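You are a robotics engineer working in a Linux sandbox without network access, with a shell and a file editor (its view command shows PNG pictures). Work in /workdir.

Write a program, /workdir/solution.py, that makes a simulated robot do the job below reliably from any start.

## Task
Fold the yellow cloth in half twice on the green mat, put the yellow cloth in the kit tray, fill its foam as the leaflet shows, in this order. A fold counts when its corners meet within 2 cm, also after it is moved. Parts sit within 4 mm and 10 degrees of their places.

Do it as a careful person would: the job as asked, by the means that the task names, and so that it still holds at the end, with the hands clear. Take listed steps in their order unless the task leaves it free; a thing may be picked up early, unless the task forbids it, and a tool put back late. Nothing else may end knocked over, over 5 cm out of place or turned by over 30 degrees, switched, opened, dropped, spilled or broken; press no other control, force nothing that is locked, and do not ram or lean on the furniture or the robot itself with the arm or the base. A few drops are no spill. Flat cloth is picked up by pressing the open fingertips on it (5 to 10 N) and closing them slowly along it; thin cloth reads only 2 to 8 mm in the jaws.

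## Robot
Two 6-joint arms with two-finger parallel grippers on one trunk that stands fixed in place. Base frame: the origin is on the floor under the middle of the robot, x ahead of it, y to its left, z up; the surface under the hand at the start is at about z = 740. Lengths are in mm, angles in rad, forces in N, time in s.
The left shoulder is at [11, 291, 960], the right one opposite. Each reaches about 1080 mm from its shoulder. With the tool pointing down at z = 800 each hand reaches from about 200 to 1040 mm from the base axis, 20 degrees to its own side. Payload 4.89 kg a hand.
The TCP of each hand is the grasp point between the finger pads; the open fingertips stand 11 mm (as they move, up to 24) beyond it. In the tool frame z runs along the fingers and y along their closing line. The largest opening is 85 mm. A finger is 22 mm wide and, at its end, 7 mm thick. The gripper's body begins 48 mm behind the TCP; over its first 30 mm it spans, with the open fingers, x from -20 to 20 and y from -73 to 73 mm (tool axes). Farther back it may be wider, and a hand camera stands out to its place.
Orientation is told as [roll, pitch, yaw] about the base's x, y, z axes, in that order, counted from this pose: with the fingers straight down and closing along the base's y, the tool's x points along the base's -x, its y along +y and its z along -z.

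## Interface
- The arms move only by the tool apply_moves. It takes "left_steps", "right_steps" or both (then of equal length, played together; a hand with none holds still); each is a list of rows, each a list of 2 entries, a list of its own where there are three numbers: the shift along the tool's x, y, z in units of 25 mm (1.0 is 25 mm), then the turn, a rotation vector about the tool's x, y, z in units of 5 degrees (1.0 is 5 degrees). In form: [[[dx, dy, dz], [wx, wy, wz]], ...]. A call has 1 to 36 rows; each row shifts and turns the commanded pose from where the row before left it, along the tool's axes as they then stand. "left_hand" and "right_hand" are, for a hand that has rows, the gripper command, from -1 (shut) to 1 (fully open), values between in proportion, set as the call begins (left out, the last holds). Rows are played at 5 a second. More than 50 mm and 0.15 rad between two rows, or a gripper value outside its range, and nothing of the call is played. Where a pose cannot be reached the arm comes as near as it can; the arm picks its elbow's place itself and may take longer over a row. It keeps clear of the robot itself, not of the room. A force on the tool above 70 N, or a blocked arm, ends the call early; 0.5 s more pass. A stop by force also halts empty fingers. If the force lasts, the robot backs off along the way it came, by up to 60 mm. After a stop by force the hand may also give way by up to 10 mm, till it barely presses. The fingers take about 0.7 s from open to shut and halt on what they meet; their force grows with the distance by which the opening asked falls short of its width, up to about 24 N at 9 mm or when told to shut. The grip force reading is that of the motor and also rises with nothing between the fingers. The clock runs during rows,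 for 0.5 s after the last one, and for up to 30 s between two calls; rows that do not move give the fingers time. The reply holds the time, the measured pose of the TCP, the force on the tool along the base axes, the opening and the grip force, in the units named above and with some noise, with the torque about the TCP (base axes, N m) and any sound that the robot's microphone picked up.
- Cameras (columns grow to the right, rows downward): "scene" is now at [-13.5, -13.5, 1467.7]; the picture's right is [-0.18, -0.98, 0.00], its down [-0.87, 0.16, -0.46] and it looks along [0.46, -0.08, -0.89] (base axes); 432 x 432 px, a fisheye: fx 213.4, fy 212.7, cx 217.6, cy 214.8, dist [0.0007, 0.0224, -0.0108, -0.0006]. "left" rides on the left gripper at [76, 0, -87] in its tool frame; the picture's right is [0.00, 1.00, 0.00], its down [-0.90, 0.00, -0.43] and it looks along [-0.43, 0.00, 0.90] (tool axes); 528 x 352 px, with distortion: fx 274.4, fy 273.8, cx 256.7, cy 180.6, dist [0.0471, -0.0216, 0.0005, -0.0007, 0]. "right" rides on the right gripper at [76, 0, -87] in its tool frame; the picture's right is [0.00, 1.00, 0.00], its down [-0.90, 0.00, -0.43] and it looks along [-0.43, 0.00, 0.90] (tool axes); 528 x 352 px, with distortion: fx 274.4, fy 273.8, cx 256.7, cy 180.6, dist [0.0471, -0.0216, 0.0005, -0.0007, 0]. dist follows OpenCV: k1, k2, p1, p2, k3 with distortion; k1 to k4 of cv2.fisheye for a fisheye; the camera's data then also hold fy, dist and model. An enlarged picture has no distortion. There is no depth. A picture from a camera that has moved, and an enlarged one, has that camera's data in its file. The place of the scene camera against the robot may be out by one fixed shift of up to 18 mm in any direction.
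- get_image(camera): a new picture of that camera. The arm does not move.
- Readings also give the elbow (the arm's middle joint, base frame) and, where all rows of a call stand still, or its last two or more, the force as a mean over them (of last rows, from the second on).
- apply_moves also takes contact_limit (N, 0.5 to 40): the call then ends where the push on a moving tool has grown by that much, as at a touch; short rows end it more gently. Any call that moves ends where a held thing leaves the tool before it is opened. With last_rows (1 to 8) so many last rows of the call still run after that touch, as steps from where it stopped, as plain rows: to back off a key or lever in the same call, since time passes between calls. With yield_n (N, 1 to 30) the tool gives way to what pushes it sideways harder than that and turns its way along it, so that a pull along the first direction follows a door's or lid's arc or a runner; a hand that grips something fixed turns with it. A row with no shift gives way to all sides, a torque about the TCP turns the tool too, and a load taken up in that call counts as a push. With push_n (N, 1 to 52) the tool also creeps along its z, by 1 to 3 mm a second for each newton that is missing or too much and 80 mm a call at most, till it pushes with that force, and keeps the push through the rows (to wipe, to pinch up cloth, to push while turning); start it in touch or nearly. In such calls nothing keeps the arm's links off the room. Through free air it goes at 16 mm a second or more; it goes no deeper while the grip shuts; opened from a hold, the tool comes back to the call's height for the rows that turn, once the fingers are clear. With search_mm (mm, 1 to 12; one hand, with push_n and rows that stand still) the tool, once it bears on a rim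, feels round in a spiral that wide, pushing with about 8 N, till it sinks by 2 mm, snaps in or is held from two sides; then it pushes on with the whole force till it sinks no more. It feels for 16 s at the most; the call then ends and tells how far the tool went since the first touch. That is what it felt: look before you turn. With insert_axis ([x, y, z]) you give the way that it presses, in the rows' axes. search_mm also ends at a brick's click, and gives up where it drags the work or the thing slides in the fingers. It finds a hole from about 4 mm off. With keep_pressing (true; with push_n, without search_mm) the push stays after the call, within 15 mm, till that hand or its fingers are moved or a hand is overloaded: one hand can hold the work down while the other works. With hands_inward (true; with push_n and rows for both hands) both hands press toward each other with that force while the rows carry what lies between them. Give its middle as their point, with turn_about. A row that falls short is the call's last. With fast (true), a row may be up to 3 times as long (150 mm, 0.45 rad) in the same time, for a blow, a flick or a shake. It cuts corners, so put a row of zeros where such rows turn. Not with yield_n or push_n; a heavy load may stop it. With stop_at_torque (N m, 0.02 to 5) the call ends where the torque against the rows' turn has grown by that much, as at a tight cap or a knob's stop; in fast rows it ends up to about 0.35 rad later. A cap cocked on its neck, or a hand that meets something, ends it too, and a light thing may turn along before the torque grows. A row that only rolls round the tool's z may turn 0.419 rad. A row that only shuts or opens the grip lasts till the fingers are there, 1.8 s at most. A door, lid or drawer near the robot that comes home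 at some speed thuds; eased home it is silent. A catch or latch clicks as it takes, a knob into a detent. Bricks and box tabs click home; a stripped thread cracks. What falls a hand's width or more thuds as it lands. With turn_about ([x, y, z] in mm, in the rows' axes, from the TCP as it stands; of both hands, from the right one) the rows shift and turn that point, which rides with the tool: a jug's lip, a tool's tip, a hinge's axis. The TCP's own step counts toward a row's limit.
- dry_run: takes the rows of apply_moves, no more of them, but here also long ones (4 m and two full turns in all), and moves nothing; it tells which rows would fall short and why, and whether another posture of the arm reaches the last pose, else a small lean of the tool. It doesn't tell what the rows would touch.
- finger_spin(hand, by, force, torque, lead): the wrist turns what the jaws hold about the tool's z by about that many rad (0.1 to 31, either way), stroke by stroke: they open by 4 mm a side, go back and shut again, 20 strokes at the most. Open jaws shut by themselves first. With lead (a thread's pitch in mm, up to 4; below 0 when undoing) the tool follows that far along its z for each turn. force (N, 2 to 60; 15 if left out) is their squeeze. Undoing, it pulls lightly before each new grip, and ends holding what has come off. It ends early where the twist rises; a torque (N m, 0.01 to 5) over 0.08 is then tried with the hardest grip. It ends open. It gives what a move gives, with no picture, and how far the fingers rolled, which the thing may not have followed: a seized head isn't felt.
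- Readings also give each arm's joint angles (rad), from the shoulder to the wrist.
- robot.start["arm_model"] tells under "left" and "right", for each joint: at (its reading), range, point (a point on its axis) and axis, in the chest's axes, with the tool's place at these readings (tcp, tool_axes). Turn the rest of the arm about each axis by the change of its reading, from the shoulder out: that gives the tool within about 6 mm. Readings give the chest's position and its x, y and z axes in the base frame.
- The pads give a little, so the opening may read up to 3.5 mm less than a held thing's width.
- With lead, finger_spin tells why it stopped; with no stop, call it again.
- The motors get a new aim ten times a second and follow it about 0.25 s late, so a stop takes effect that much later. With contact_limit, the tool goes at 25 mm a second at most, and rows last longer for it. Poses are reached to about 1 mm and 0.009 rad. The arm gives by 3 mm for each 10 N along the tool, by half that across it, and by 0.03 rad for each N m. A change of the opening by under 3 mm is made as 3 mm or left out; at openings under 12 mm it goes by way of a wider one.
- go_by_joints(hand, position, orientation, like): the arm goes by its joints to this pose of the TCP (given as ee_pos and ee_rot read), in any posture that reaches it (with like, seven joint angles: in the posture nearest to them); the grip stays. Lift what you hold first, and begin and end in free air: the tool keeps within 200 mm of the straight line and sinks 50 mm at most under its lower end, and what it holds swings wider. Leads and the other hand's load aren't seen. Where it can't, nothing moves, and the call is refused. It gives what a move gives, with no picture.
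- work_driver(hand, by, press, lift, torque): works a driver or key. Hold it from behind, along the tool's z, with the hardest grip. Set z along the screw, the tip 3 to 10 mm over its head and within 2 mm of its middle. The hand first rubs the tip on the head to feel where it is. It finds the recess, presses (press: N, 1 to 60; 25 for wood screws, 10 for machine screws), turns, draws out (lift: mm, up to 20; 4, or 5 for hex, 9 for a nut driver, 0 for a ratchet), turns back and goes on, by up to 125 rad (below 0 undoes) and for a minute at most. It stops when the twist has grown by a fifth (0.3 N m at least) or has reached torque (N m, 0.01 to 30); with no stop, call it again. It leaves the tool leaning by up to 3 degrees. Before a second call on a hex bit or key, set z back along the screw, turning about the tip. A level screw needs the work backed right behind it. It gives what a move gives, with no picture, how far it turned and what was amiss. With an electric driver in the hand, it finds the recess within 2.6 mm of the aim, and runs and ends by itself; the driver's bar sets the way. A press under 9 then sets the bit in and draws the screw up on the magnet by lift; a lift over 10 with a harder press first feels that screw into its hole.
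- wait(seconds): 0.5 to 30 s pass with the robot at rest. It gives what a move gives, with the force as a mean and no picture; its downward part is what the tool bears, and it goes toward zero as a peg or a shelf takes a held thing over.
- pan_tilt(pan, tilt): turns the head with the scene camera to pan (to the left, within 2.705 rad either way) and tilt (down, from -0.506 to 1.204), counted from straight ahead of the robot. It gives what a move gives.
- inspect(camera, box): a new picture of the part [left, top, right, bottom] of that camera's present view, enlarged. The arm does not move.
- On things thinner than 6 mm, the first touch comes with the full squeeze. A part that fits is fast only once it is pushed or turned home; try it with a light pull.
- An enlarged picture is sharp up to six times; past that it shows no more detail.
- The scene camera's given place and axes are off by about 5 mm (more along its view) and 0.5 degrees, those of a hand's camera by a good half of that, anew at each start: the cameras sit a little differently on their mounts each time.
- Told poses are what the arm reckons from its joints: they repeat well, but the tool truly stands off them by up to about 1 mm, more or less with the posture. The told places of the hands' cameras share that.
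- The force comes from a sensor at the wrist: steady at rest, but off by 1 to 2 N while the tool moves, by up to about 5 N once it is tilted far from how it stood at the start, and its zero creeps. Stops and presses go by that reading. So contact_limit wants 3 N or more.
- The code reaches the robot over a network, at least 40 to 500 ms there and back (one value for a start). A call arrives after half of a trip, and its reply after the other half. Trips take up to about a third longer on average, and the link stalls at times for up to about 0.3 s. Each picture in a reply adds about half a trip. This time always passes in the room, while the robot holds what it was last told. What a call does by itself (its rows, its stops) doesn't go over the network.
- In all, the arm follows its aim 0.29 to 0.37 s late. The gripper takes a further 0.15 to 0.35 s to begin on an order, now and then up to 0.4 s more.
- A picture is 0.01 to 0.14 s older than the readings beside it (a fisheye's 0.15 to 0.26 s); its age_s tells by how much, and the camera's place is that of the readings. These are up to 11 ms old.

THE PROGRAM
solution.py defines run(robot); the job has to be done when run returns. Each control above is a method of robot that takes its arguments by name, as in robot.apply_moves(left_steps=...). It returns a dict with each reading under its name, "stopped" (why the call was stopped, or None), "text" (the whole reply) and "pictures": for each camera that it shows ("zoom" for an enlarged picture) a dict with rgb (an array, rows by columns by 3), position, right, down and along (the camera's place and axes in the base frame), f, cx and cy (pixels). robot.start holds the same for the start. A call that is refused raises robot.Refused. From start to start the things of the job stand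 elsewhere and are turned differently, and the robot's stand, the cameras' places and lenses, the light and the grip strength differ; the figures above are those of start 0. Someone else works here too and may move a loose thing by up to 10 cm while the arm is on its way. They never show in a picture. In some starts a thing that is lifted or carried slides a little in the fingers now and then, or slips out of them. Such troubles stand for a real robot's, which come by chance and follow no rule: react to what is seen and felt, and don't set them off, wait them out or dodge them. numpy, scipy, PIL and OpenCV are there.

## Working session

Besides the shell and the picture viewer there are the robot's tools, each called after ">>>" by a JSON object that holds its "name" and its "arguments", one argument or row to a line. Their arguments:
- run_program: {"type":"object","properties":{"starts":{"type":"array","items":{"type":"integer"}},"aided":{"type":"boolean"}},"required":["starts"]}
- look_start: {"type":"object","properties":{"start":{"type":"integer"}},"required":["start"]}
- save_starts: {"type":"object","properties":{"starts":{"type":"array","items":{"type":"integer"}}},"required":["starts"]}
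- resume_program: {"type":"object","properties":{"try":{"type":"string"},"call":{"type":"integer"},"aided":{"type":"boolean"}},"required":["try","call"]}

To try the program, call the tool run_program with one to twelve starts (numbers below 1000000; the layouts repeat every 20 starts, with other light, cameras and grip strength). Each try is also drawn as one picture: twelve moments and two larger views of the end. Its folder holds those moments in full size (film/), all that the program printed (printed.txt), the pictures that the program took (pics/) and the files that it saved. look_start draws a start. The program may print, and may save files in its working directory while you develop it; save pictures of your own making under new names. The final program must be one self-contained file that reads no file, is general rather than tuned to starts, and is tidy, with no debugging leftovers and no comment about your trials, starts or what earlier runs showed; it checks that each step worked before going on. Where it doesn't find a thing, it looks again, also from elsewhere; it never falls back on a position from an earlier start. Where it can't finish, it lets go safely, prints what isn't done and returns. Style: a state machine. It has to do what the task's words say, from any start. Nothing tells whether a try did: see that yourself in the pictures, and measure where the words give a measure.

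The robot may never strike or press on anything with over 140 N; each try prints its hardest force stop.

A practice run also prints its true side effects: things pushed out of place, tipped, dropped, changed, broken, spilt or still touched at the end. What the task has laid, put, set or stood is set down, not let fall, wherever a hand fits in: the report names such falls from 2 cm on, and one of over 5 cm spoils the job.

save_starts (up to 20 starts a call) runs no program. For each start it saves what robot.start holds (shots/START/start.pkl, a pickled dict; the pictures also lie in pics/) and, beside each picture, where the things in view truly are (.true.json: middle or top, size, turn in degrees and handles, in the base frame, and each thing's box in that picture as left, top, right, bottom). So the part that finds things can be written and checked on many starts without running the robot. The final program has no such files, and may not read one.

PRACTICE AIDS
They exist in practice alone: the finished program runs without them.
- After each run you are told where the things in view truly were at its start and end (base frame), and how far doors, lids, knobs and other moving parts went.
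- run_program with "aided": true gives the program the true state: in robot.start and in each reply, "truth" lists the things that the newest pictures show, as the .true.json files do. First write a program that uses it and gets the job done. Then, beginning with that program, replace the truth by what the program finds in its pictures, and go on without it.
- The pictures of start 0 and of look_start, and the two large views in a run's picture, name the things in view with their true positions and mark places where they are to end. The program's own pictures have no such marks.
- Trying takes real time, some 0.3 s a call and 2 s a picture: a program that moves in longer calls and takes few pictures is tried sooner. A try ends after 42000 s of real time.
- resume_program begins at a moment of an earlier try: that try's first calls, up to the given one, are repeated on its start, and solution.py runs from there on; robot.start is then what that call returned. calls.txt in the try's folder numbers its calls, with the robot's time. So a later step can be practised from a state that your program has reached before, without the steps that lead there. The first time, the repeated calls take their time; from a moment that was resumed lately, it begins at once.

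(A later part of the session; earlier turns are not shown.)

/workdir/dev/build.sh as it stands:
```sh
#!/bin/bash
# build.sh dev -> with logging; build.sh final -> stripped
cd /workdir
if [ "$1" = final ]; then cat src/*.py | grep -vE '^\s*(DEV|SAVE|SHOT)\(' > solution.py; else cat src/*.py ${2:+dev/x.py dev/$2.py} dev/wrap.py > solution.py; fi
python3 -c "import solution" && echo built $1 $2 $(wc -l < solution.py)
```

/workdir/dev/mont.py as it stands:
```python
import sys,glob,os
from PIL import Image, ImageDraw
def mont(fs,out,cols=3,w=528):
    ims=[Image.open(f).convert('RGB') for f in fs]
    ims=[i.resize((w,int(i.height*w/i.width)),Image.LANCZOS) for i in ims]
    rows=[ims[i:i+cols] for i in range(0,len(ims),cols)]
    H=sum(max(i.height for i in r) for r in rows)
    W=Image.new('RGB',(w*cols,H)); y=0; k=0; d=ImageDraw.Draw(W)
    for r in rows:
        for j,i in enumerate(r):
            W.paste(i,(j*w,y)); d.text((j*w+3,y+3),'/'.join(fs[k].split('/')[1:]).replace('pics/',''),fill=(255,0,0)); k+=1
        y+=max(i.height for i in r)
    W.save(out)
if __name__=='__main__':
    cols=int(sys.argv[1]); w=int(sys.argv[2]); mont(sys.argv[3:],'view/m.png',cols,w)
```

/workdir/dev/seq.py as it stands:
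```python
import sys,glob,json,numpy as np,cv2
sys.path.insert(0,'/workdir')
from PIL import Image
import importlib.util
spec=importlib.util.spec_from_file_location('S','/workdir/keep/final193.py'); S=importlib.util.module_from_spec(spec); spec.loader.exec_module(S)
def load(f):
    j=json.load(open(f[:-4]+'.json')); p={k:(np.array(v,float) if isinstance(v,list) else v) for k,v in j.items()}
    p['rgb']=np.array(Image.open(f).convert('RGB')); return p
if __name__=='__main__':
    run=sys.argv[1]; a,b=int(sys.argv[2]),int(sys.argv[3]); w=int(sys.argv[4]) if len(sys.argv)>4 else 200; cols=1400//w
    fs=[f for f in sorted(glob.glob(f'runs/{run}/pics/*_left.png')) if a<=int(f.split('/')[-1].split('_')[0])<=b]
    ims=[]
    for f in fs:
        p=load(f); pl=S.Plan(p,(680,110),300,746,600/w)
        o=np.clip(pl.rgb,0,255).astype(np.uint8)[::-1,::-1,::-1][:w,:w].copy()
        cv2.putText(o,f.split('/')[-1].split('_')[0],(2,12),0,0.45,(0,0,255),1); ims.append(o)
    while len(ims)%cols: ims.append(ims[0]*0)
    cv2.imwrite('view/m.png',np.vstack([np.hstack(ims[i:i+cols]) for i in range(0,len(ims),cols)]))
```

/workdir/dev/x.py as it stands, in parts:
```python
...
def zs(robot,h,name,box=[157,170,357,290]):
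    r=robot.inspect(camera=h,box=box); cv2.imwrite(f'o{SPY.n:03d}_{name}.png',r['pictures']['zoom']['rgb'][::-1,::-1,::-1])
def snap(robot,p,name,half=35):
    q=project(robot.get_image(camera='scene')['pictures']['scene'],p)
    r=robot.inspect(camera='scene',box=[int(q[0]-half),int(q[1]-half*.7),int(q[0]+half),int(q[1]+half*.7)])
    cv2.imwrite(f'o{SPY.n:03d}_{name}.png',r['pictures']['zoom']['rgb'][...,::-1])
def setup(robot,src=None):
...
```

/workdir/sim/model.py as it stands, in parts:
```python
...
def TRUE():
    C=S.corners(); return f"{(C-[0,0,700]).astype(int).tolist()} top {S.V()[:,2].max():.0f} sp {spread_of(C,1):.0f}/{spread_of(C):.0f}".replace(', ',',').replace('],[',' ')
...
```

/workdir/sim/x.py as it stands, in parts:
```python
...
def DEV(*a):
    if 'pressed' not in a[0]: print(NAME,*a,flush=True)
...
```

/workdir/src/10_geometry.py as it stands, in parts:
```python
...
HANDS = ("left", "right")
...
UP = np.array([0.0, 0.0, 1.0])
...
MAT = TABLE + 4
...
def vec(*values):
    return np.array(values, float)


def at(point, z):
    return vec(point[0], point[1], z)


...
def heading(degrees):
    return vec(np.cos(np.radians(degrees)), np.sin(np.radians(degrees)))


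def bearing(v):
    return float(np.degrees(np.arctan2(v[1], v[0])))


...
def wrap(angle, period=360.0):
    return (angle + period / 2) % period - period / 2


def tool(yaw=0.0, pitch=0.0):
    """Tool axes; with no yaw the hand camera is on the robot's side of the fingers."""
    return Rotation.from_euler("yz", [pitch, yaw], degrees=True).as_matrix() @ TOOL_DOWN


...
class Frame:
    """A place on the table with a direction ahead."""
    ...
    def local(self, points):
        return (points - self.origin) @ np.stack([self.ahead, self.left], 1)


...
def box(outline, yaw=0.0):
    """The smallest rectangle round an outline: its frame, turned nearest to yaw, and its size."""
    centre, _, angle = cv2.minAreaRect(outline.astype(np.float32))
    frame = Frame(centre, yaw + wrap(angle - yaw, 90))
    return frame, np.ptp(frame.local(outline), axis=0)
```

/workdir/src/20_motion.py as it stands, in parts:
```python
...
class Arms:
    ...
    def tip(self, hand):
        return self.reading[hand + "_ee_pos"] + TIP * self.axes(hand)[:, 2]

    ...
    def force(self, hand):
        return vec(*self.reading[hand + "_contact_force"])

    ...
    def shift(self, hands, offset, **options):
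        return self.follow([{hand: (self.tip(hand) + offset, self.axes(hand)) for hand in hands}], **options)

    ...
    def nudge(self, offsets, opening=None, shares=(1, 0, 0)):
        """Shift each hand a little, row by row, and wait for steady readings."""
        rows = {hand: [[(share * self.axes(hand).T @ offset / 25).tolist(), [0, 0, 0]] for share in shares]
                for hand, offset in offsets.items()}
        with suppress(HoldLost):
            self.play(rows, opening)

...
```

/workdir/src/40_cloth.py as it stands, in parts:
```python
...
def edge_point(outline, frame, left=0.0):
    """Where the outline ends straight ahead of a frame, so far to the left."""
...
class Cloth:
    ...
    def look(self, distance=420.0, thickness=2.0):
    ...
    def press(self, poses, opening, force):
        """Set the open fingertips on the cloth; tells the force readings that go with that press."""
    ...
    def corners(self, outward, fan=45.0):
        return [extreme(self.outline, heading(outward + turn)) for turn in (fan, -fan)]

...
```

```bash
cd /workdir && cat src/20_motion.py; cat dev/x.py dev/wrap.py dev/mountof.py
```

```text
# ------------------------------------------------------------------ motion

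def drawn_back(opening):
    """How far the fingertips stand behind their shut place."""
    return 13 * (max(opening - 12, 0) / (FULL_OPEN - 12)) ** 2.15


class Body:
    """Where the arms' links are for a pose of the tool."""

    def __init__(self, start):
        model = start["arm_model"]
        self.base = {hand: vec(*model[hand]["point"][0]) + start["chest position"] for hand in HANDS}
        point, axis, tcp = (np.array(model["left"][key]) for key in ("point", "axis", "tcp"))
        self.upper_arm = norm(np.cross(point[3] - point[1], axis[1]))
        self.forearm = norm(point[4] - point[3])
        self.offset = abs((tcp - point[0]) @ axis[1])
        self.wrist = abs((point[6] - point[5]) @ axis[5])
        self.hand = abs((tcp - point[5]) @ axis[6]) + TIP
        self.wall = -np.inf     # y of the wall on the right, once it has been seen

    def swing(self, hand, tip, axes):
        """The direction in which the arm points."""
        out = (tip - self.hand * axes[:, 2] - self.base[hand])[:2]
        return bearing(out) + SIDE[hand] * np.degrees(np.arcsin(min(1.0, self.offset / norm(out))))

    def joints(self, hand, tip, axes):
        """The three wrist joints from the hand inward, and the elbow."""
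        across = at(heading(self.swing(hand, tip, axes) + 90), 0)
        top = tip - self.hand * axes[:, 2]
        middle = top - self.wrist * unit(np.cross(axes[:, 2], across))
        inner = middle + SIDE[hand] * self.offset * across
        span = inner - self.base[hand]
        along = (self.upper_arm ** 2 - self.forearm ** 2 + span @ span) / (2 * norm(span))
        rise = np.sqrt(max(self.upper_arm ** 2 - along ** 2, 0.0))
        return top, middle, inner, self.base[hand] + along * unit(span) + rise * np.cross(unit(span), across)

    def numbers(self, hand, tip, axes):
        """A pose as x, y, z, the yaw within the wrist's range, and the lean toward x and y."""
        lean = unit(-axes[:2, 2]) * np.degrees(np.arccos(min(1.0, -axes[2, 2])))
        yaw = bearing(-leaned(axes, lean, -norm(lean))[:2, 0])
        swing = self.swing(hand, tip, axes)
        return vec(*tip, swing + wrap(yaw - swing), *lean)

    @staticmethod
    def pose(numbers):
        return numbers[:3], leaned(tool(numbers[3]), numbers[4:], norm(numbers[4:]))

    def slack(self, hand, tip, axes):
        """How much farther the arm could stretch."""
        return self.upper_arm + self.forearm - 3 - norm(self.joints(hand, tip, axes)[2] - self.base[hand])

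    def reaches(self, hand, tip, axes, margin=10.0):
        twist = self.numbers(hand, tip, axes)[3] - self.swing(hand, tip, axes)
        before_trunk = self.joints(hand, tip, axes)[1][0] - 115
        return min(self.slack(hand, tip, axes), 175 - abs(twist), before_trunk) > margin

    def raised(self, hand, tip, axes, height):
        """A pose lifted to a height at least, and drawn in where that is too far for the arm."""
        tip = at(tip, max(tip[2], height))
        return tip + min(self.slack(hand, tip, axes) - 8, 0) * at(heading(self.swing(hand, tip, axes)), 0), axes

    def balls(self, hand, tip, axes):
        """Rows of x, y, z, radius that cover the arm from the elbow to the fingers."""
        top, middle, inner, elbow = self.joints(hand, tip, axes)
        links = [(tip - 190 * axes[:, 2], top - 20 * axes[:, 2]), (top, middle + 20 * unit(middle - top)),
                 (middle + 20 * unit(middle - inner), inner + 20 * unit(inner - middle)), (inner, elbow)]
        balls = [[*p, 56.0] for a, b in links for p in np.linspace(a, b, int(norm(b - a) / 25) + 2)]
        for x, y, z, radius in ((0, 0, 134, 42), (70, 0, 119, 35), (0, -48, 89, 25), (0, 48, 89, 25), (0, 0, 45, 17)):
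            balls.append([*(tip + axes @ vec(x, y, -z)), radius])
        return np.array(balls)

    def gap(self, poses):
        """The least room that the arms have to each other and to the wall."""
        left, right = (self.balls(hand, *poses[hand]) for hand in HANDS)
        return min(room(left, right), (right[:, 1] - right[:, 3]).min() - self.wall)


class Arms:
    """Moves given in the base frame, played as the robot's rows. A path is a list of {hand: pose}."""

    LEAST_GAP = 8.0
    TURN_RATE = 35.0
    EMPTY = 0.8         # shut jaws read less than this with nothing in them
    PARK = {hand: (vec(520, 340 * SIDE[hand] + 50, CLEAR + 60), tool(-40 * SIDE[hand])) for hand in HANDS}

    def __init__(self, robot):
        self.robot = robot
        self.reading = robot.start
        self.body = Body(robot.start)

    def axes(self, hand):
        return Rotation.from_euler("xyz", self.reading[hand + "_ee_rot"]).as_matrix() @ TOOL_DOWN

    def tip(self, hand):
        return self.reading[hand + "_ee_pos"] + TIP * self.axes(hand)[:, 2]

    def poses(self):
        return {hand: (self.tip(hand), self.axes(hand)) for hand in HANDS}

    def width(self, hand):
        return self.reading[hand + "_width"]

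    def squeeze(self, hand):
        return self.reading[hand + "_grasp_force"]

    def force(self, hand):
        return vec(*self.reading[hand + "_contact_force"])

    def trace(self, path, speed=220.0, start=None):
        """Both hands' poses row by row, from where they are along a path, eased in and out."""
        stops = [start or self.poses()]
        for poses in path:
            stops.append({**stops[-1], **poses})
        numbers = np.array([[self.body.numbers(hand, *stop[hand]) for hand in HANDS] for stop in stops])
        legs = np.diff(numbers, axis=0)
        times = np.maximum(np.linalg.norm(legs[..., :3], axis=2) / speed,
                           np.linalg.norm(legs[..., 3:], axis=2) / self.TURN_RATE).max(1) + 1e-4
        count = 1
        while True:
            pace = np.minimum(1.0, 0.4 * np.minimum(np.arange(count) + 1, count - np.arange(count)))
            if pace.sum() * ROW_TIME >= times.sum():
                break
            count += 1
        marks = np.interp(np.cumsum(pace) / pace.sum() * times.sum(), [0, *np.cumsum(times)], range(len(stops)))
        trace = [stops[0]]
        for mark in marks:
            leg = min(int(mark), len(legs) - 1)
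            trace.append(dict(zip(HANDS, map(self.body.pose, numbers[leg] + (mark - leg) * legs[leg]))))
        return trace

    def is_free(self, trace):
        gaps = [self.body.gap(poses) for poses in trace]
        return min(gaps) > min(self.LEAST_GAP, gaps[0] - 3)

    def play(self, rows, opening=None, **options):
        """Play rows. A stop is told if the call asked for one, and fails the step otherwise."""
        grips = {} if opening is None else {hand + "_hand": 2 * opening / FULL_OPEN - 1 for hand in rows}
        for first in range(0, max(map(len, rows.values())), MAX_ROWS):
            steps = {hand + "_steps": rows[hand][first:first + MAX_ROWS] for hand in rows}
            self.reading = self.robot.apply_moves(**steps, **grips, **options)
            if "out of reach" in self.reading["text"]:
                raise StepFailed("a pose is out of reach")
            if self.reading["stopped"]:
                if "left the tool" in self.reading["stopped"]:
                    raise HoldLost(self.reading["stopped"])
                if not options:
                    raise StepFailed(self.reading["stopped"])
                break
        return self.reading["stopped"]

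    @staticmethod
    def row(before, after):
        (tip, axes), (new_tip, new_axes) = before, after
        shift = axes.T @ (new_tip - tip - TIP * (new_axes - axes)[:, 2])
        turn = Rotation.from_matrix(axes.T @ new_axes).as_rotvec(degrees=True)
        return [(shift / 25).tolist(), (turn / 5).tolist()]

    def follow(self, path, speed=220.0, opening=None, **options):
        """Move along a path; a stop for a lost hold ends the move only where jaws have come to be empty."""
        trace = self.trace(path, speed)
        if not self.is_free(trace):
            raise StepFailed("the arms have no room")
        hands = [hand for hand in HANDS if any(hand in poses for poses in path)]
        holding = [hand for hand in hands if self.width(hand) > self.EMPTY]
        while len(trace) > 1:
            rows = {hand: [self.row(before[hand], after[hand]) for before, after in zip(trace, trace[1:])] for hand in hands}
            try:
                return self.play(rows, opening, **options)
            except HoldLost:
                if opening is None and any(self.width(hand) < self.EMPTY for hand in holding):
                    raise
            reached = np.argmin([sum(norm(poses[hand][0] - self.tip(hand)) for hand in hands) for poses in trace])
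            trace = [self.poses(), *trace[reached + 1:]]

    def shift(self, hands, offset, **options):
        return self.follow([{hand: (self.tip(hand) + offset, self.axes(hand)) for hand in hands}], **options)

    def rest(self, hands, rows, opening=None):
        with suppress(HoldLost):
            self.play({hand: [STILL] * rows for hand in hands}, opening)

    def nudge(self, offsets, opening=None, shares=(1, 0, 0)):
        """Shift each hand a little, row by row, and wait for steady readings."""
        rows = {hand: [[(share * self.axes(hand).T @ offset / 25).tolist(), [0, 0, 0]] for share in shares]
                for hand, offset in offsets.items()}
        with suppress(HoldLost):
            self.play(rows, opening)

    def bear(self, wanted, opening, next_opening):
        """Close fingertips a little and even out their press to the forces wanted; tells how far off it is then."""
        def excess(hand):
            return self.force(hand)[2] - wanted[hand]

        growth = drawn_back(opening) - drawn_back(next_opening)
        self.nudge({hand: (growth + excess(hand) / STIFFNESS) * UP for hand in wanted}, next_opening)
        return max(abs(excess(hand)) for hand in wanted)

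    def can_stand(self, hand, tip, axes):
        """Whether a hand can come down to a pose while the other one is parked."""
        return (self.body.reaches(hand, at(tip, max(tip[2], CLEAR)), axes)
                and self.body.gap({**self.PARK, hand: (tip, axes)}) > self.LEAST_GAP + 4)

    def can_follow(self, path, start=None, margin=0.0):
        trace = self.trace(path, start=start)
        return self.is_free(trace) and all(self.body.reaches(hand, *poses[hand], margin) for poses in trace for hand in path[-1])

    def travel(self, goals, opening=None, height=CLEAR):
        """Up, across and down to the goals, by a wider way where the arms would meet."""
        def raised(poses, aside=0.0):
            return {hand: self.body.raised(hand, poses[hand][0] + aside * vec(-1, SIDE[hand], 0), poses[hand][1], height)
                    for hand in goals}

        now = self.poses()
        one_first = ([{hand: pose}] for hand, pose in raised(goals).items())
        for way in ([], [raised(now, 60), raised(goals, 60)], *one_first, [self.PARK]):
            path = [raised(now), *way, raised(goals), goals]
            if self.can_follow(path):
                break
        self.follow(path, opening=opening)


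MATS=[[775.0, 180.0], [725.0, 180.0], [725.0, 180.0], [725.0, 180.0], [675.0, 180.0], [675.0, 180.0], [775.0, 80.0], [775.0, 130.0], [725.0, 130.0], [675.0, 180.0], [725.0, 130.0], [725.0, 180.0], [675.0, 180.0], [725.0, 180.0], [675.0, 80.0], [725.0, 80.0], [725.0, 180.0], [675.0, 130.0], [725.0, 130.0], [725.0, 180.0]]
def RUN(): return int(_os.path.basename(_os.getcwd())[:3])
def zs(robot,h,name,box=[157,170,357,290]):
    r=robot.inspect(camera=h,box=box); cv2.imwrite(f'o{SPY.n:03d}_{name}.png',r['pictures']['zoom']['rgb'][::-1,::-1,::-1])
def snap(robot,p,name,half=35):
    q=project(robot.get_image(camera='scene')['pictures']['scene'],p)
    r=robot.inspect(camera='scene',box=[int(q[0]-half),int(q[1]-half*.7),int(q[0]+half),int(q[1]+half*.7)])
    cv2.imwrite(f'o{SPY.n:03d}_{name}.png',r['pictures']['zoom']['rgb'][...,::-1])
def setup(robot,src=None):
    import glob
    a=Arms(robot); a.reading=robot.wait(seconds=0.5); e=Eyes(robot,a); s=int(_os.getcwd().split('start')[-1])
    f=sorted(glob.glob(f'/workdir/runs/*_start{s}/mount.pkl'))
    if f: e.mount=_pickle.load(open(f[-1],'rb'))
    robot.get_image(camera='scene'); bay=vec(*MATS[s%20])-[95,370]
    c=Cloth(a,e,Frame(bay+[95,370],0)); c.place=vec(*SPY.truth.get('yellow cloth',{'centre':c.place})['centre'][:2])
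    return a,e,c,Frame(bay,0),s


# ---- dev wrapper
import sys as _sys, os as _os, time as _time, pickle as _pickle, traceback as _tb
np.set_printoptions(precision=1,suppress=True,linewidth=200,legacy='1.25')
_LOG=None; _RES=None; SPY=None
def LOG(*a):
    print(*a,file=_LOG,flush=True)
def DEV(*a):
    a=[round(float(v),1) if isinstance(v,float) and abs(v)>1 else v for v in a]
    if SPY is None: return print(*a)
    print(SPY.n,*a,file=_RES,flush=True); LOG('##',*a)
def TRUE():
    C=SPY.corners()
    return f"{C.astype(int).tolist()} top {SPY.truth['yellow cloth']['top_z']:.0f} sp {max(norm(p-q) for p in C for q in C):.0f}".replace(', ',',') if len(C) else ''
class Spy:
    def __init__(s,r):
        s._r=r; s.start=dict(r.start); s.Refused=r.Refused; s.n=0; s.t0=_time.time(); s.truth={}; s._t(r.start); s.hist=[]; s.time=0
        if 'arm_model' not in s.start or 'left_ee_pos' not in s.start:
            s.start=dict(s.wait(seconds=0.5)); s.start['arm_model']=_pickle.load(open('/workdir/shots/0/start.pkl','rb'))['arm_model']
    def _t(s,r):
        for t in r.get('truth') or []: s.truth[t['name']+('_top' if 'top' in t else '')]=t
    def corners(s):
        return np.array(s.truth['yellow cloth']['own_corners']) if 'yellow cloth' in s.truth else np.zeros((0,3))
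    def __getattr__(s,name):
        def call(**kw):
            st=[f.name for f in _tb.extract_stack()[:-1] if f.name not in('play','follow','go','shift','rest','run','_run','<module>','call','_run_code','_run_module_as_main','main')][-3:]
            r=getattr(s._r,name)(**kw); s.n+=1; s._t(r); s.time=r.get('time',s.time)
            o={k:(len(v) if k.endswith('steps') else (round(v,2) if isinstance(v,float) else v)) for k,v in kw.items()}
            line=f"{s.n} t={s.time} r={_time.time()-s.t0:.0f} {'>'.join(st)} {name if name!='apply_moves' else ''} {str(o).replace(chr(39),'')}"
            for h in HANDS:
                if h+'_steps' in kw and h+'_ee_pos' in r:
                    line+=f"\n     {h[0]} {r[h+'_ee_pos']} {np.degrees(r[h+'_ee_rot'])} F{r[h+'_contact_force']} w{r[h+'_width']} g{r[h+'_grasp_force']}"
            if r.get('stopped'): line+='\n     STOP '+r['stopped'][:160]
            for l in r['text'].split('\n'):
                if 'sound' in l or 'heard' in l or 'reach' in l or 'search' in l or name=='dry_run': line+='\n     '+l
            if name=='apply_moves' and r.get('truth') and len(s.corners()): line+="\n     C "+TRUE()
            LOG(line)
            for p in r.get('pictures',{}).values():
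                _pickle.dump(dict(pic=p,truth=dict(s.truth),reading=s.hist[-1] if s.hist else None,where=st),open(f'p{s.n:03d}.pkl','wb'))
            if 'left_ee_pos' in r: s.hist=[{k:v for k,v in r.items() if k!='pictures'}]
            return r
        return call
def SAVE(plan,name,marks=()):
    if SPY is None: return
    o=np.clip(plan.rgb,0,255).astype(np.uint8).copy()
    for ms,col in((SPY.corners(),(255,0,0)),(marks,(0,0,255))):
        for q in ms: cv2.circle(o,tuple(int(round(v)) for v in ((np.array(q[:2])-plan.origin)/plan.step)[::-1]),5,col,2)
    cv2.imwrite(f'o{SPY.n:03d}_{name}.png',o[::-1,::-1,::-1])
SHOTS=[]
def SHOT(name):
    for h in SHOTS:
        r=SPY.inspect(camera=h,box=[137,160,377,310]); cv2.imwrite(f'o{SPY.n:03d}_{name}.png',r['pictures']['zoom']['rgb'][::-1,::-1,::-1])
_run=run
def run(robot):
    global _LOG,_RES,SPY
    _LOG=open('log.txt','w'); _RES=open('res.txt','w'); SPY=Spy(robot); LOG(_os.getcwd())
    try: _run(SPY)
    except StepFailed as e: DEV('FAILED',e)
def TRUTH(p):
    t=SPY.truth.get(p.name); return f"T{t['centre']} {t['yaw']} {t['tilt']}".replace('.0','') if t else ''
import sys,pickle; sys.path.insert(0,'/workdir/dev')
from seq import *
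from unittest.mock import MagicMock
run=sys.argv[1]; s=int(run.split('start')[1])
exec(open('dev/x.py').readline()); mat=S.Frame(np.array(MATS[s%20]),0)
e=S.Eyes(MagicMock(),MagicMock()); e.arms.PARK={}
for hand,spot,sl in(('left',(-90,-50),slice(2,6)),('right',(-100,-150),slice(1,5))):
    fs=iter(sorted(glob.glob(f'runs/{run}/pics/0??_{hand}.png'))[sl])
    e.picture=lambda h:load(next(fs)); e.calibrate(hand,mat.point(*spot))
print(e.mount); pickle.dump(e.mount,open(f'runs/{run}/mount.pkl','wb'))
```

View /workdir/view/m.png

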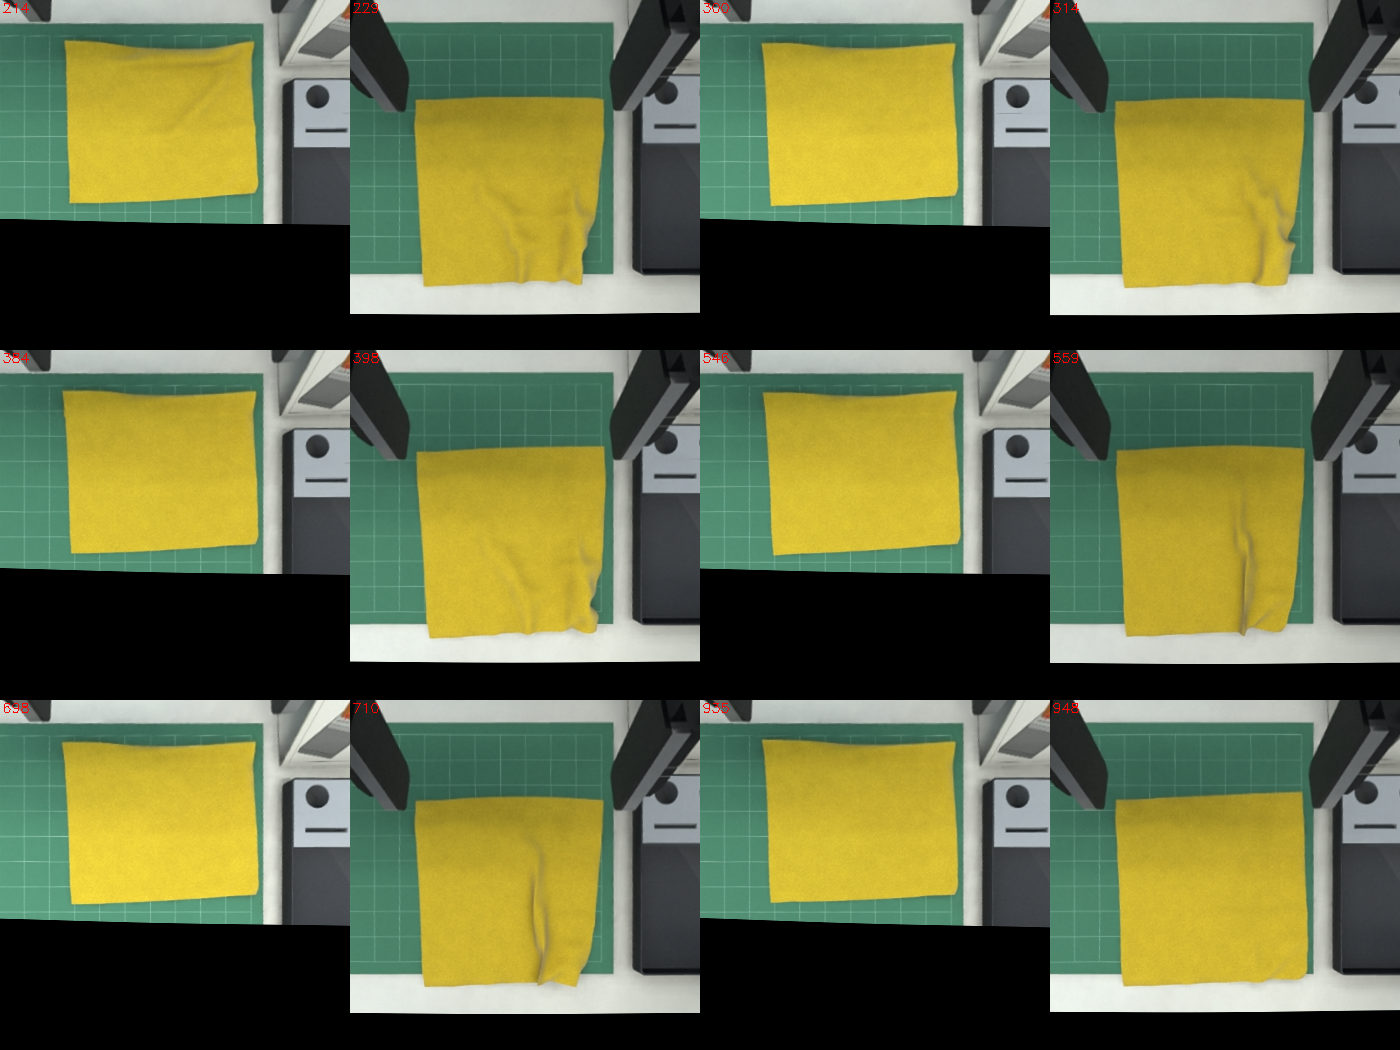

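```bash
cd /workdir; python3 dev/mountof.py 206_start182; sed -n 178,210p runs/206_start182/calls.txt; cat > dev/y1.py <<'E'
def run(robot):
    a,e,c,bay,s=setup(robot)
    c.trail=-c.mat.ahead; c.place=vec(770,105)
    c.look()
    out, size = box(c.outline, 180)
    right, left = c.corners(out.yaw)
    corner, past_tray = Frame(left, out.yaw), heading(min(out.yaw, c.mat.yaw + 183))
    spots={hand: edge_point(c.outline, corner, run) - 28 * out.ahead for hand, run in zip(HANDS, (42, max(corner.local(right)[1] - 45, 205)))}
    DEV('spots',spots,past_tray*100)
    c.press({hand: (at(spot, MAT + 3), tool(wrap(bearing(past_tray), 180))) for hand, spot in spots.items()}, 30, 6)
    DEV('tips',[a.tip(h) for h in HANDS],[a.force(h) for h in HANDS],TRUE())
    zs(robot,'right','a',[117,120,397,330])
    a.shift(spots, at(135 * past_tray, 0), speed=70, push_n=7)
    DEV('tips',[a.tip(h) for h in HANDS],[a.force(h) for h in HANDS],TRUE())
    zs(robot,'right','b',[117,120,397,330])
    snap(robot,a.tip('right'),'c')
    a.nudge(dict.fromkeys(spots, 30 * UP), 34)
    DEV('tips',[a.tip(h) for h in HANDS],[a.force(h) for h in HANDS],TRUE())
    zs(robot,'right','d',[117,120,397,330])
    c.place=c.place+135*past_tray
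    c.look()
E
bash dev/build.sh dev y1
```

```text
{'left': array([-2.18488536e-01,  1.26693055e+00,  5.44820761e+00, -1.40636173e-02,
        3.04861383e-03,  1.49987172e-01]), 'right': array([-0.26183976,  2.28850775, -4.22623214,  0.11465838,  0.18852143,
        0.05481348])}
178 334.6 s apply_moves
179 339.0 s apply_moves
180 340.0 s apply_moves
181 340.2 s get_image
182 343.5 s apply_moves
183 344.7 s apply_moves
184 346.1 s apply_moves
185 347.6 s apply_moves
186 349.0 s apply_moves
187 350.4 s apply_moves
188 351.8 s apply_moves
189 353.2 s apply_moves
190 354.7 s apply_moves
191 357.9 s apply_moves
192 359.3 s apply_moves
193 362.6 s apply_moves
194 363.6 s apply_moves
195 363.7 s get_image
196 368.0 s apply_moves
197 369.2 s apply_moves
198 370.9 s apply_moves
199 372.3 s apply_moves
200 373.7 s apply_moves
201 375.1 s apply_moves
202 376.6 s apply_moves
203 378.0 s apply_moves
204 381.1 s apply_moves
205 382.5 s apply_moves
206 386.9 s apply_moves
207 388.0 s apply_moves
208 388.1 s get_image
209 389.4 s apply_moves
210 390.4 s apply_moves
built dev y1 1791
```

>>> {"name": "resume_program", "arguments": {
  "try": "206_start182",
  "call": 181,
  "aided": true
}}

```text
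start 182: the program ran to its end; ended at 367 s after 23 calls; force stops 0; side effects: none; picture: runs/207_start182/film.png
truly, at the start (base frame, mm): yellow cloth middle [790.0, 171.0, 758.0], its own corners [[770.0, 222.0, 749.0], [709.0, 186.0, 745.0], [861.0, 68.0, 745.0], [906.0, 219.0, 746.0]], 37% lying open; green mat top [725.0, 180.0, 744.0], turned 90.0 degrees; kit tray top [630.0, -190.0, 744.0], turned -90.0 degrees; blue spray bottle middle [625.0, -347.0, 789.0], turned 179.0 degrees; red primer bottle middle [770.0, -385.0, 774.0], turned 57.0 degrees; green wax tube middle [443.0, -239.0, 780.0], turned 16.0 degrees; pocket squeegee middle [559.0, -345.0, 789.0], turned -90.0 degrees; felt block middle [676.0, -472.0, 770.0], turned -126.0 degrees; kit tray middle [680.0, -190.0, 755.0], turned -90.0 degrees
truly, at the end (base frame, mm): yellow cloth middle [657.0, 106.0, 747.0], its own corners [[506.0, 242.0, 744.0], [526.0, 20.0, 751.0], [799.0, -43.0, 745.0], [801.0, 254.0, 745.0]], 93% lying open; green mat top [725.0, 180.0, 744.0], turned 90.0 degrees; kit tray top [630.0, -190.0, 744.0], turned -90.0 degrees; blue spray bottle middle [625.0, -347.0, 789.0], turned 179.0 degrees; red primer bottle middle [770.0, -385.0, 774.0], turned 57.0 degrees; green wax tube middle [443.0, -239.0, 780.0], turned 16.0 degrees; pocket squeegee middle [559.0, -345.0, 789.0], turned -90.0 degrees; felt block middle [676.0, -472.0, 770.0], turned -126.0 degrees; kit tray middle [680.0, -190.0, 755.0], turned -90.0 degrees
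```

```bash
cd /workdir; cat runs/207_start182/res.txt; cut -c1-220 runs/207_start182/log.txt | sed -n 12,75p; python3 dev/mont.py 2 640 runs/207_start182/o*_[abcd].png
```

```text
5 look 72126 [260. 301.] 1.4 [[640,247,749],[656,-45,745],[847,-41,745],[856,252,745]] top 761 sp 358
5 spots {'left': array([667.8, 205.7]), 'right': array([679.9,  -1.5])} [-100.    -2.4]
13   pressed {'left': 1.9, 'right': 1.2}
13 tips [array([668. , 205.8, 745.3]), array([680.5,  -1.6, 744.6])] [array([-1.7,  0.5,  7.3]), array([-0.6,  0. ,  6.3])] [[640,247,749],[656,-45,745],[847,-41,745],[856,252,745]] top 761 sp 358
15 tips [array([535.7, 202.4, 745.1]), array([548.2,  -4.3, 744.9])] [array([5.3, 0.2, 8.2]), array([5.9, 0.2, 7.7])] [[509,243,749],[527,-48,745],[820,-37,745],[805,255,745]] top 753 sp 418
19 tips [array([533.1, 202.4, 771.8]), array([545.4,  -4.2, 771. ])] [array([-0.1, -0.1,  0.1]), array([ 0.1,  0.5, -0.2])] [[507,243,743],[522,-38,744],[815,-37,745],[802,256,745]] top 776 sp 416
23 look 81164 [297. 300.] 0.5184996724128723 [[506,242,744],[526,20,751],[799,-43,745],[801,254,745]] top 773 sp 409
## look 72126 [260. 301.] 1.4 [[640,247,749],[656,-45,745],[847,-41,745],[856,252,745]] top 761 sp 358
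## spots {'left': array([667.8, 205.7]), 'right': array([679.9,  -1.5])} [-100.    -2.4]
6 t=347.1 r=6 press>travel  {left_steps: 12, right_steps: 12, left_hand: -0.29, right_hand: -0.29}
     l [669.2, 206.3, 801.7] [ 0.  -0.2  1.5] F[-0.3, -0.1, 0.2] w29.6 g0.2
     r [680.2, -2.5, 799.9] [-0.1  0.1  1.3] F[0.4, 0.4, 0.1] w30.4 g0.1
     C [[640,247,749],[656,-45,745],[847,-41,745],[856,252,745]] top 761 sp 358
7 t=348.3 r=6 press  {left_steps: 2, right_steps: 2}
     l [669.1, 206.3, 801.7] [ 0.  -0.2  1.5] F[-0.1, -0.2, 0.2] w29.6 g0.1
     r [680.2, -2.5, 799.9] [-0.1  0.1  1.3] F[0.1, 0.4, 0.1] w30.4 g0.0
     C [[640,247,749],[656,-45,745],[847,-41,745],[856,252,745]] top 761 sp 358
8 t=349.7 r=8 press  {left_steps: 3, right_steps: 3}
     l [667.9, 205.7, 770.1] [ 0.  -0.1  1.5] F[-0.2, 0.2, 0.8] w29.6 g0.0
     r [680.5, -1.5, 770.4] [-0.1  0.1  1.3] F[0.2, 0.2, -0.2] w30.4 g0.0
     C [[640,247,749],[656,-45,745],[847,-41,745],[856,252,745]] top 761 sp 358
9 t=351.1 r=13 <genexpr>>bear>nudge  {left_steps: 3, right_steps: 3, left_hand: -0.29, right_hand: -0.29}
     l [667.9, 205.8, 769.6] [ 0.  -0.2  1.5] F[-0.7, 0.2, 3.7] w30.0 g0.8
     r [680.5, -1.7, 768.8] [-0.1  0.1  1.3] F[0.3, 0.6, 1.7] w30.4 g0.0
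     C [[640,247,749],[656,-45,745],[847,-41,745],[856,252,745]] top 761 sp 358
10 t=352.6 r=17 <genexpr>>bear>nudge  {left_steps: 3, right_steps: 3, left_hand: -0.29, right_hand: -0.29}
     l [667.9, 205.8, 769.3] [ 0.  -0.2  1.5] F[-1.1, 0.4, 5.2] w30.0 g1.0
     r [680.5, -1.7, 768.7] [-0.1  0.1  1.3] F[-0.1, 0.1, 4.2] w30.4 g0.1
     C [[640,247,749],[656,-45,745],[847,-41,745],[856,252,745]] top 761 sp 358
11 t=354.0 r=22 <genexpr>>bear>nudge  {left_steps: 3, right_steps: 3, left_hand: -0.29, right_hand: -0.29}
     l [667.9, 205.8, 769.3] [ 0.  -0.2  1.5] F[-1.1, 0.4, 5.3] w30.0 g0.7
     r [680.5, -1.6, 768.7] [-0.1  0.1  1.3] F[0.0, 0.3, 4.3] w30.4 g0.1
     C [[640,247,749],[656,-45,745],[847,-41,745],[856,252,745]] top 761 sp 358
12 t=355.4 r=26 <genexpr>>bear>nudge  {left_steps: 3, right_steps: 3, left_hand: -0.29, right_hand: -0.29}
     l [667.9, 205.8, 769.3] [ 0.  -0.2  1.5] F[-1.2, 0.5, 5.2] w30.0 g0.1
     r [680.5, -1.6, 768.6] [-0.1  0.1  1.3] F[-0.6, 0.1, 6.6] w30.4 g0.0
     C [[640,247,749],[656,-45,745],[847,-41,745],[856,252,745]] top 761 sp 358
13 t=356.9 r=31 <genexpr>>bear>nudge  {left_steps: 3, right_steps: 3, left_hand: -0.29, right_hand: -0.29}
     l [667.9, 205.8, 769.3] [ 0.  -0.2  1.5] F[-1.7, 0.5, 7.3] w30.0 g0.6
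     r [680.5, -1.6, 768.6] [-0.1  0.1  1.3] F[-0.6, 0.0, 6.3] w30.4 g0.0
     C [[640,247,749],[656,-45,745],[847,-41,745],[856,252,745]] top 761 sp 358
##   pressed {'left': 1.9, 'right': 1.2}
## tips [array([668. , 205.8, 745.3]), array([680.5,  -1.6, 744.6])] [array([-1.7,  0.5,  7.3]), array([-0.6,  0. ,  6.3])] [[640,247,749],[656,-45,745],[847,-41,745],[856,252,745]] top 761 sp 358
14 t=356.9 r=31 zs inspect {camera: right, box: [117, 120, 397, 330]}
15 t=360.3 r=43   {left_steps: 12, right_steps: 12, push_n: 7}
     l [535.4, 202.4, 769.1] [ 0.  -0.7  1.6] F[5.3, 0.2, 8.2] w30.0 g0.3
     r [548.0, -4.3, 768.9] [-0.1 -0.4  1.3] F[5.9, 0.2, 7.7] w30.8 g0.9
     C [[509,243,749],[527,-48,745],[820,-37,745],[805,255,745]] top 753 sp 418
## tips [array([535.7, 202.4, 745.1]), array([548.2,  -4.3, 744.9])] [array([5.3, 0.2, 8.2]), array([5.9, 0.2, 7.7])] [[509,243,749],[527,-48,745],[820,-37,745],[805,255,745]] top 753 sp 418
16 t=360.3 r=45 zs inspect {camera: right, box: [117, 120, 397, 330]}
17 t=360.3 r=46 snap get_image {camera: scene}
18 t=360.3 r=47 snap inspect {camera: scene, box: [183, 197, 253, 246]}
19 t=362.3 r=51 nudge  {left_steps: 3, right_steps: 3, left_hand: -0.2, right_hand: -0.2}
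     l [533.0, 202.4, 795.8] [ 0.  -0.2  1.6] F[-0.1, -0.1, 0.1] w33.9 g0.0
     r [545.4, -4.2, 795.0] [ 0.  -0.1  1.3] F[0.1, 0.5, -0.2] w33.5 g0.1
     C [[507,243,743],[522,-38,744],[815,-37,745],[802,256,745]] top 776 sp 416
## tips [array([533.1, 202.4, 771.8]), array([545.4,  -4.2, 771. ])] [array([-0.1, -0.1,  0.1]), array([ 0.1,  0.5, -0.2])] [[507,243,743],[522,-38,744],[815,-37,745],[802,256,745]] top 776 sp 416
20 t=362.3 r=52 zs inspect {camera: right, box: [117, 120, 397, 330]}
21 t=365.9 r=58 look>aim>travel  {left_steps: 12, right_steps: 12, left_hand: 1.0, right_hand: 1.0}
     l [683.0, 101.3, 1059.8] [ 0.3 15.   0. ] F[-1.0, -0.1, 0.2] w85.0 g0.0
     r [519.8, -290.7, 993.7] [ 0.2  0.1 40. ] F[0.1, 0.7, -0.3] w85.0 g0.1
     C [[506,242,744],[526,20,751],[799,-43,745],[801,254,745]] top 773 sp 409
22 t=366.9 r=58 look>look>aim  {left_steps: 1}
     l [683.6, 101.3, 1059.6] [ 0.3 15.   0. ] F[-0.9, 0.0, 0.1] w85.0 g0.0
     C [[506,242,744],[526,20,751],[799,-43,745],[801,254,745]] top 773 sp 409
23 t=366.9 r=59 look>look>picture get_image {camera: left}
## look 81164 [297. 300.] 0.5184996724128723 [[506,242,744],[526,20,751],[799,-43,745],[801,254,745]] top 773 sp 409
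```

View /workdir/view/m.png

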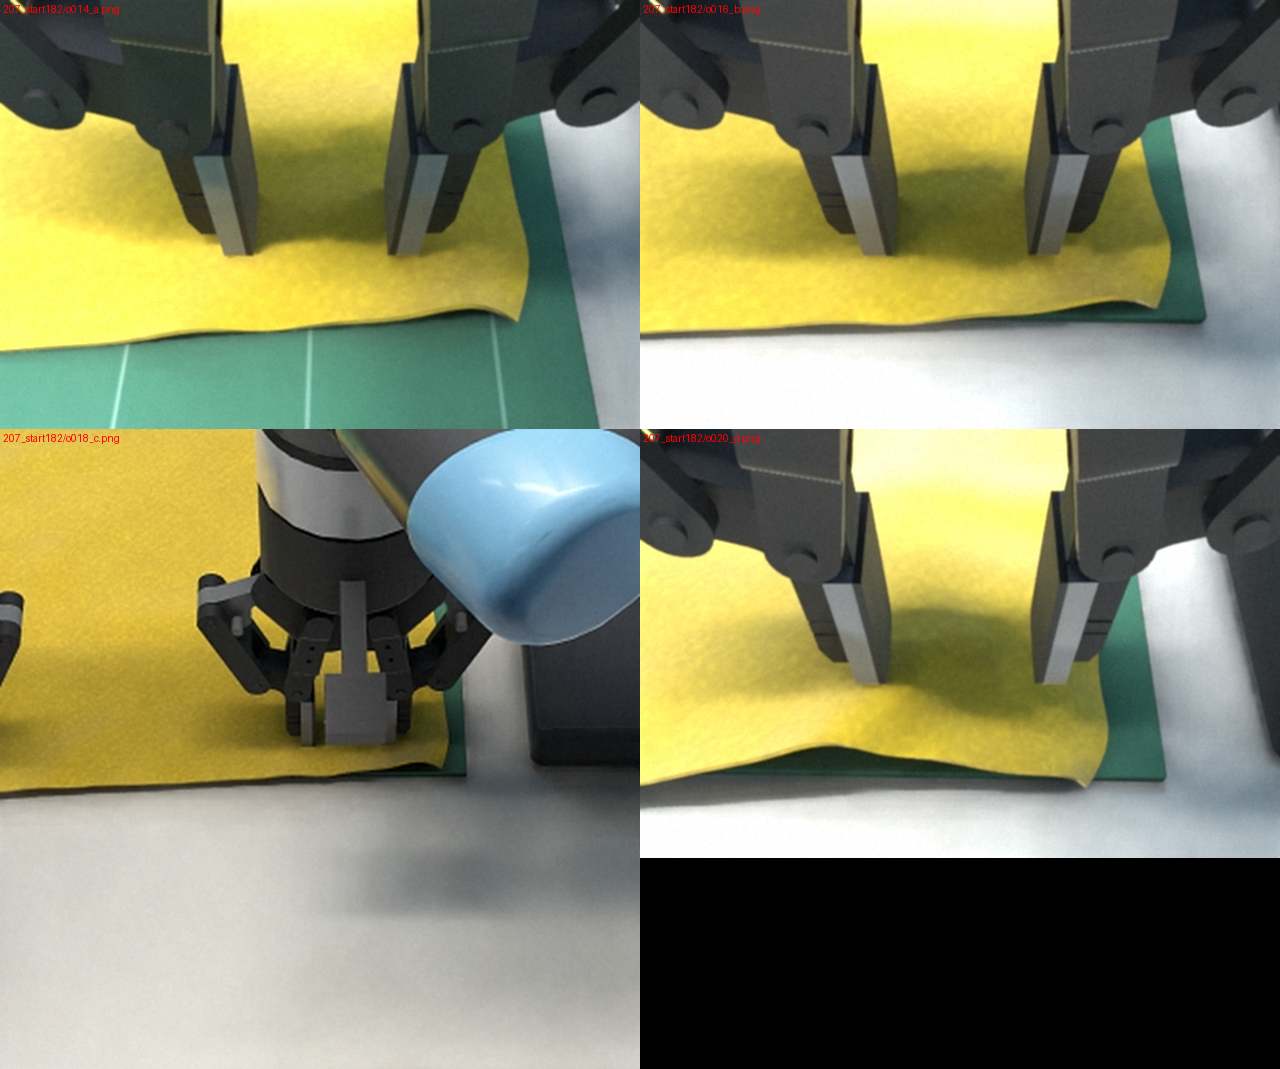

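```bash
cd /workdir; cat dev/drags.py; grep -n "def aim" -A22 src/30_eyes.py
```

```text
import sys,glob,re,numpy as np
MATS=[[775.0, 180.0], [725.0, 180.0], [725.0, 180.0], [725.0, 180.0], [675.0, 180.0], [675.0, 180.0], [775.0, 80.0], [775.0, 130.0], [725.0, 130.0], [675.0, 180.0], [725.0, 130.0], [725.0, 180.0], [675.0, 180.0], [725.0, 180.0], [675.0, 80.0], [725.0, 80.0], [725.0, 180.0], [675.0, 130.0], [725.0, 130.0], [725.0, 180.0]]
num=lambda s:[float(v) for v in re.findall(r'-?\d+\.?\d*',s)]
for g in sys.argv[1:]:
  for d in sorted(glob.glob(f'runs/{g}*')):
    B=re.split(r'\n(?=\d+ t=)',open(d+'/log.txt').read()); mat=MATS[int(d.split('start')[1])%20]
    def C(b):
        m=re.search(r'\n     C (\S+)',b); return np.array(eval(m.group(1))) if m else None
    def H(b,h): return num(re.search(rf'\n     {h} (.*)',b).group(1))
    for i,b in enumerate(B):
        if 'push_n' in b.split('\n')[0] and 'right_steps' in b.split('\n')[0] and 'left_steps' in b.split('\n')[0]:
            c0,c1,c2=C(B[i-1]),C(b),next(C(x) for x in B[i+2:] if C(x) is not None)
            near=sorted(np.argsort(c0[:,0])[:2],key=lambda k:-c0[k,1]); w=[round(np.linalg.norm(c[near[0]]-c[near[1]])) for c in (c0,c1,c2)]
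            l0,r0,l,r=H(B[i-1],'l'),H(B[i-1],'r'),H(b,'l'),H(b,'r')
            print(d[5:].replace('start',''),b.split()[0],'yaw',round(l[5]),'w',w,'edge',round(l[0]-mat[0]+200),round(r[0]-mat[0]+200),'dz',round(l[2]-l0[2],1),round(r[2]-r0[2],1),'Fz',l[8],r[8],'slipL',(c1[near[0],:2]-c0[near[0],:2]-np.subtract(l,l0)[:2]).round().astype(int),'slipR',(c1[near[1],:2]-c0[near[1],:2]-np.subtract(r,r0)[:2]).round().astype(int),'offR',(c0[near[1],:2]-r0[:2]).round().astype(int))
108:    def aim(self, hand, point, distance, yaw=0.0, slant=0.0):
109-        """Aim a camera at a point from as near that slant as the hand gets, with the other hand away."""
110-        for lean, toward in product(range(0, 50, 5), ((self.arms.body.base[hand] - point)[:2], heading(90))):
111-            axes = leaned(tool(yaw, 15 - slant), toward, lean)
112-            tip = point - axes @ (self.CAMERA + distance * self.SIGHT)
113-            tip[2] = max(tip[2], HOVER)
114-            if self.arms.can_stand(hand, tip, axes):
115-                break
116-        self.arms.travel({**self.arms.PARK, hand: (tip, axes)}, FULL_OPEN)
117-        self.arms.rest([hand], 1)
118-
119-    def look(self, hand, point, distance, yaw=0.0, slant=0.0):
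120-        self.aim(hand, point, distance, yaw, slant)
121-        return dict(self.picture(hand), fingers=self.FINGERS)
122-
123-    def close_up(self, hand, point):
124-        """An enlarged picture round a point."""
125-        middle, half = project(self.picture(hand), point), vec(63, 42)
126-        reply = self.robot.inspect(camera=hand, box=np.concatenate([middle - half, middle + half]).astype(int).tolist())
127-        return self.corrected(reply["pictures"]["zoom"], self.mount[hand])
128-
129-    def survey(self, colour, least_area, near=(700, 0)):
130-        """The middle of the nearest patch of a colour on the table, found with the head camera."""
```

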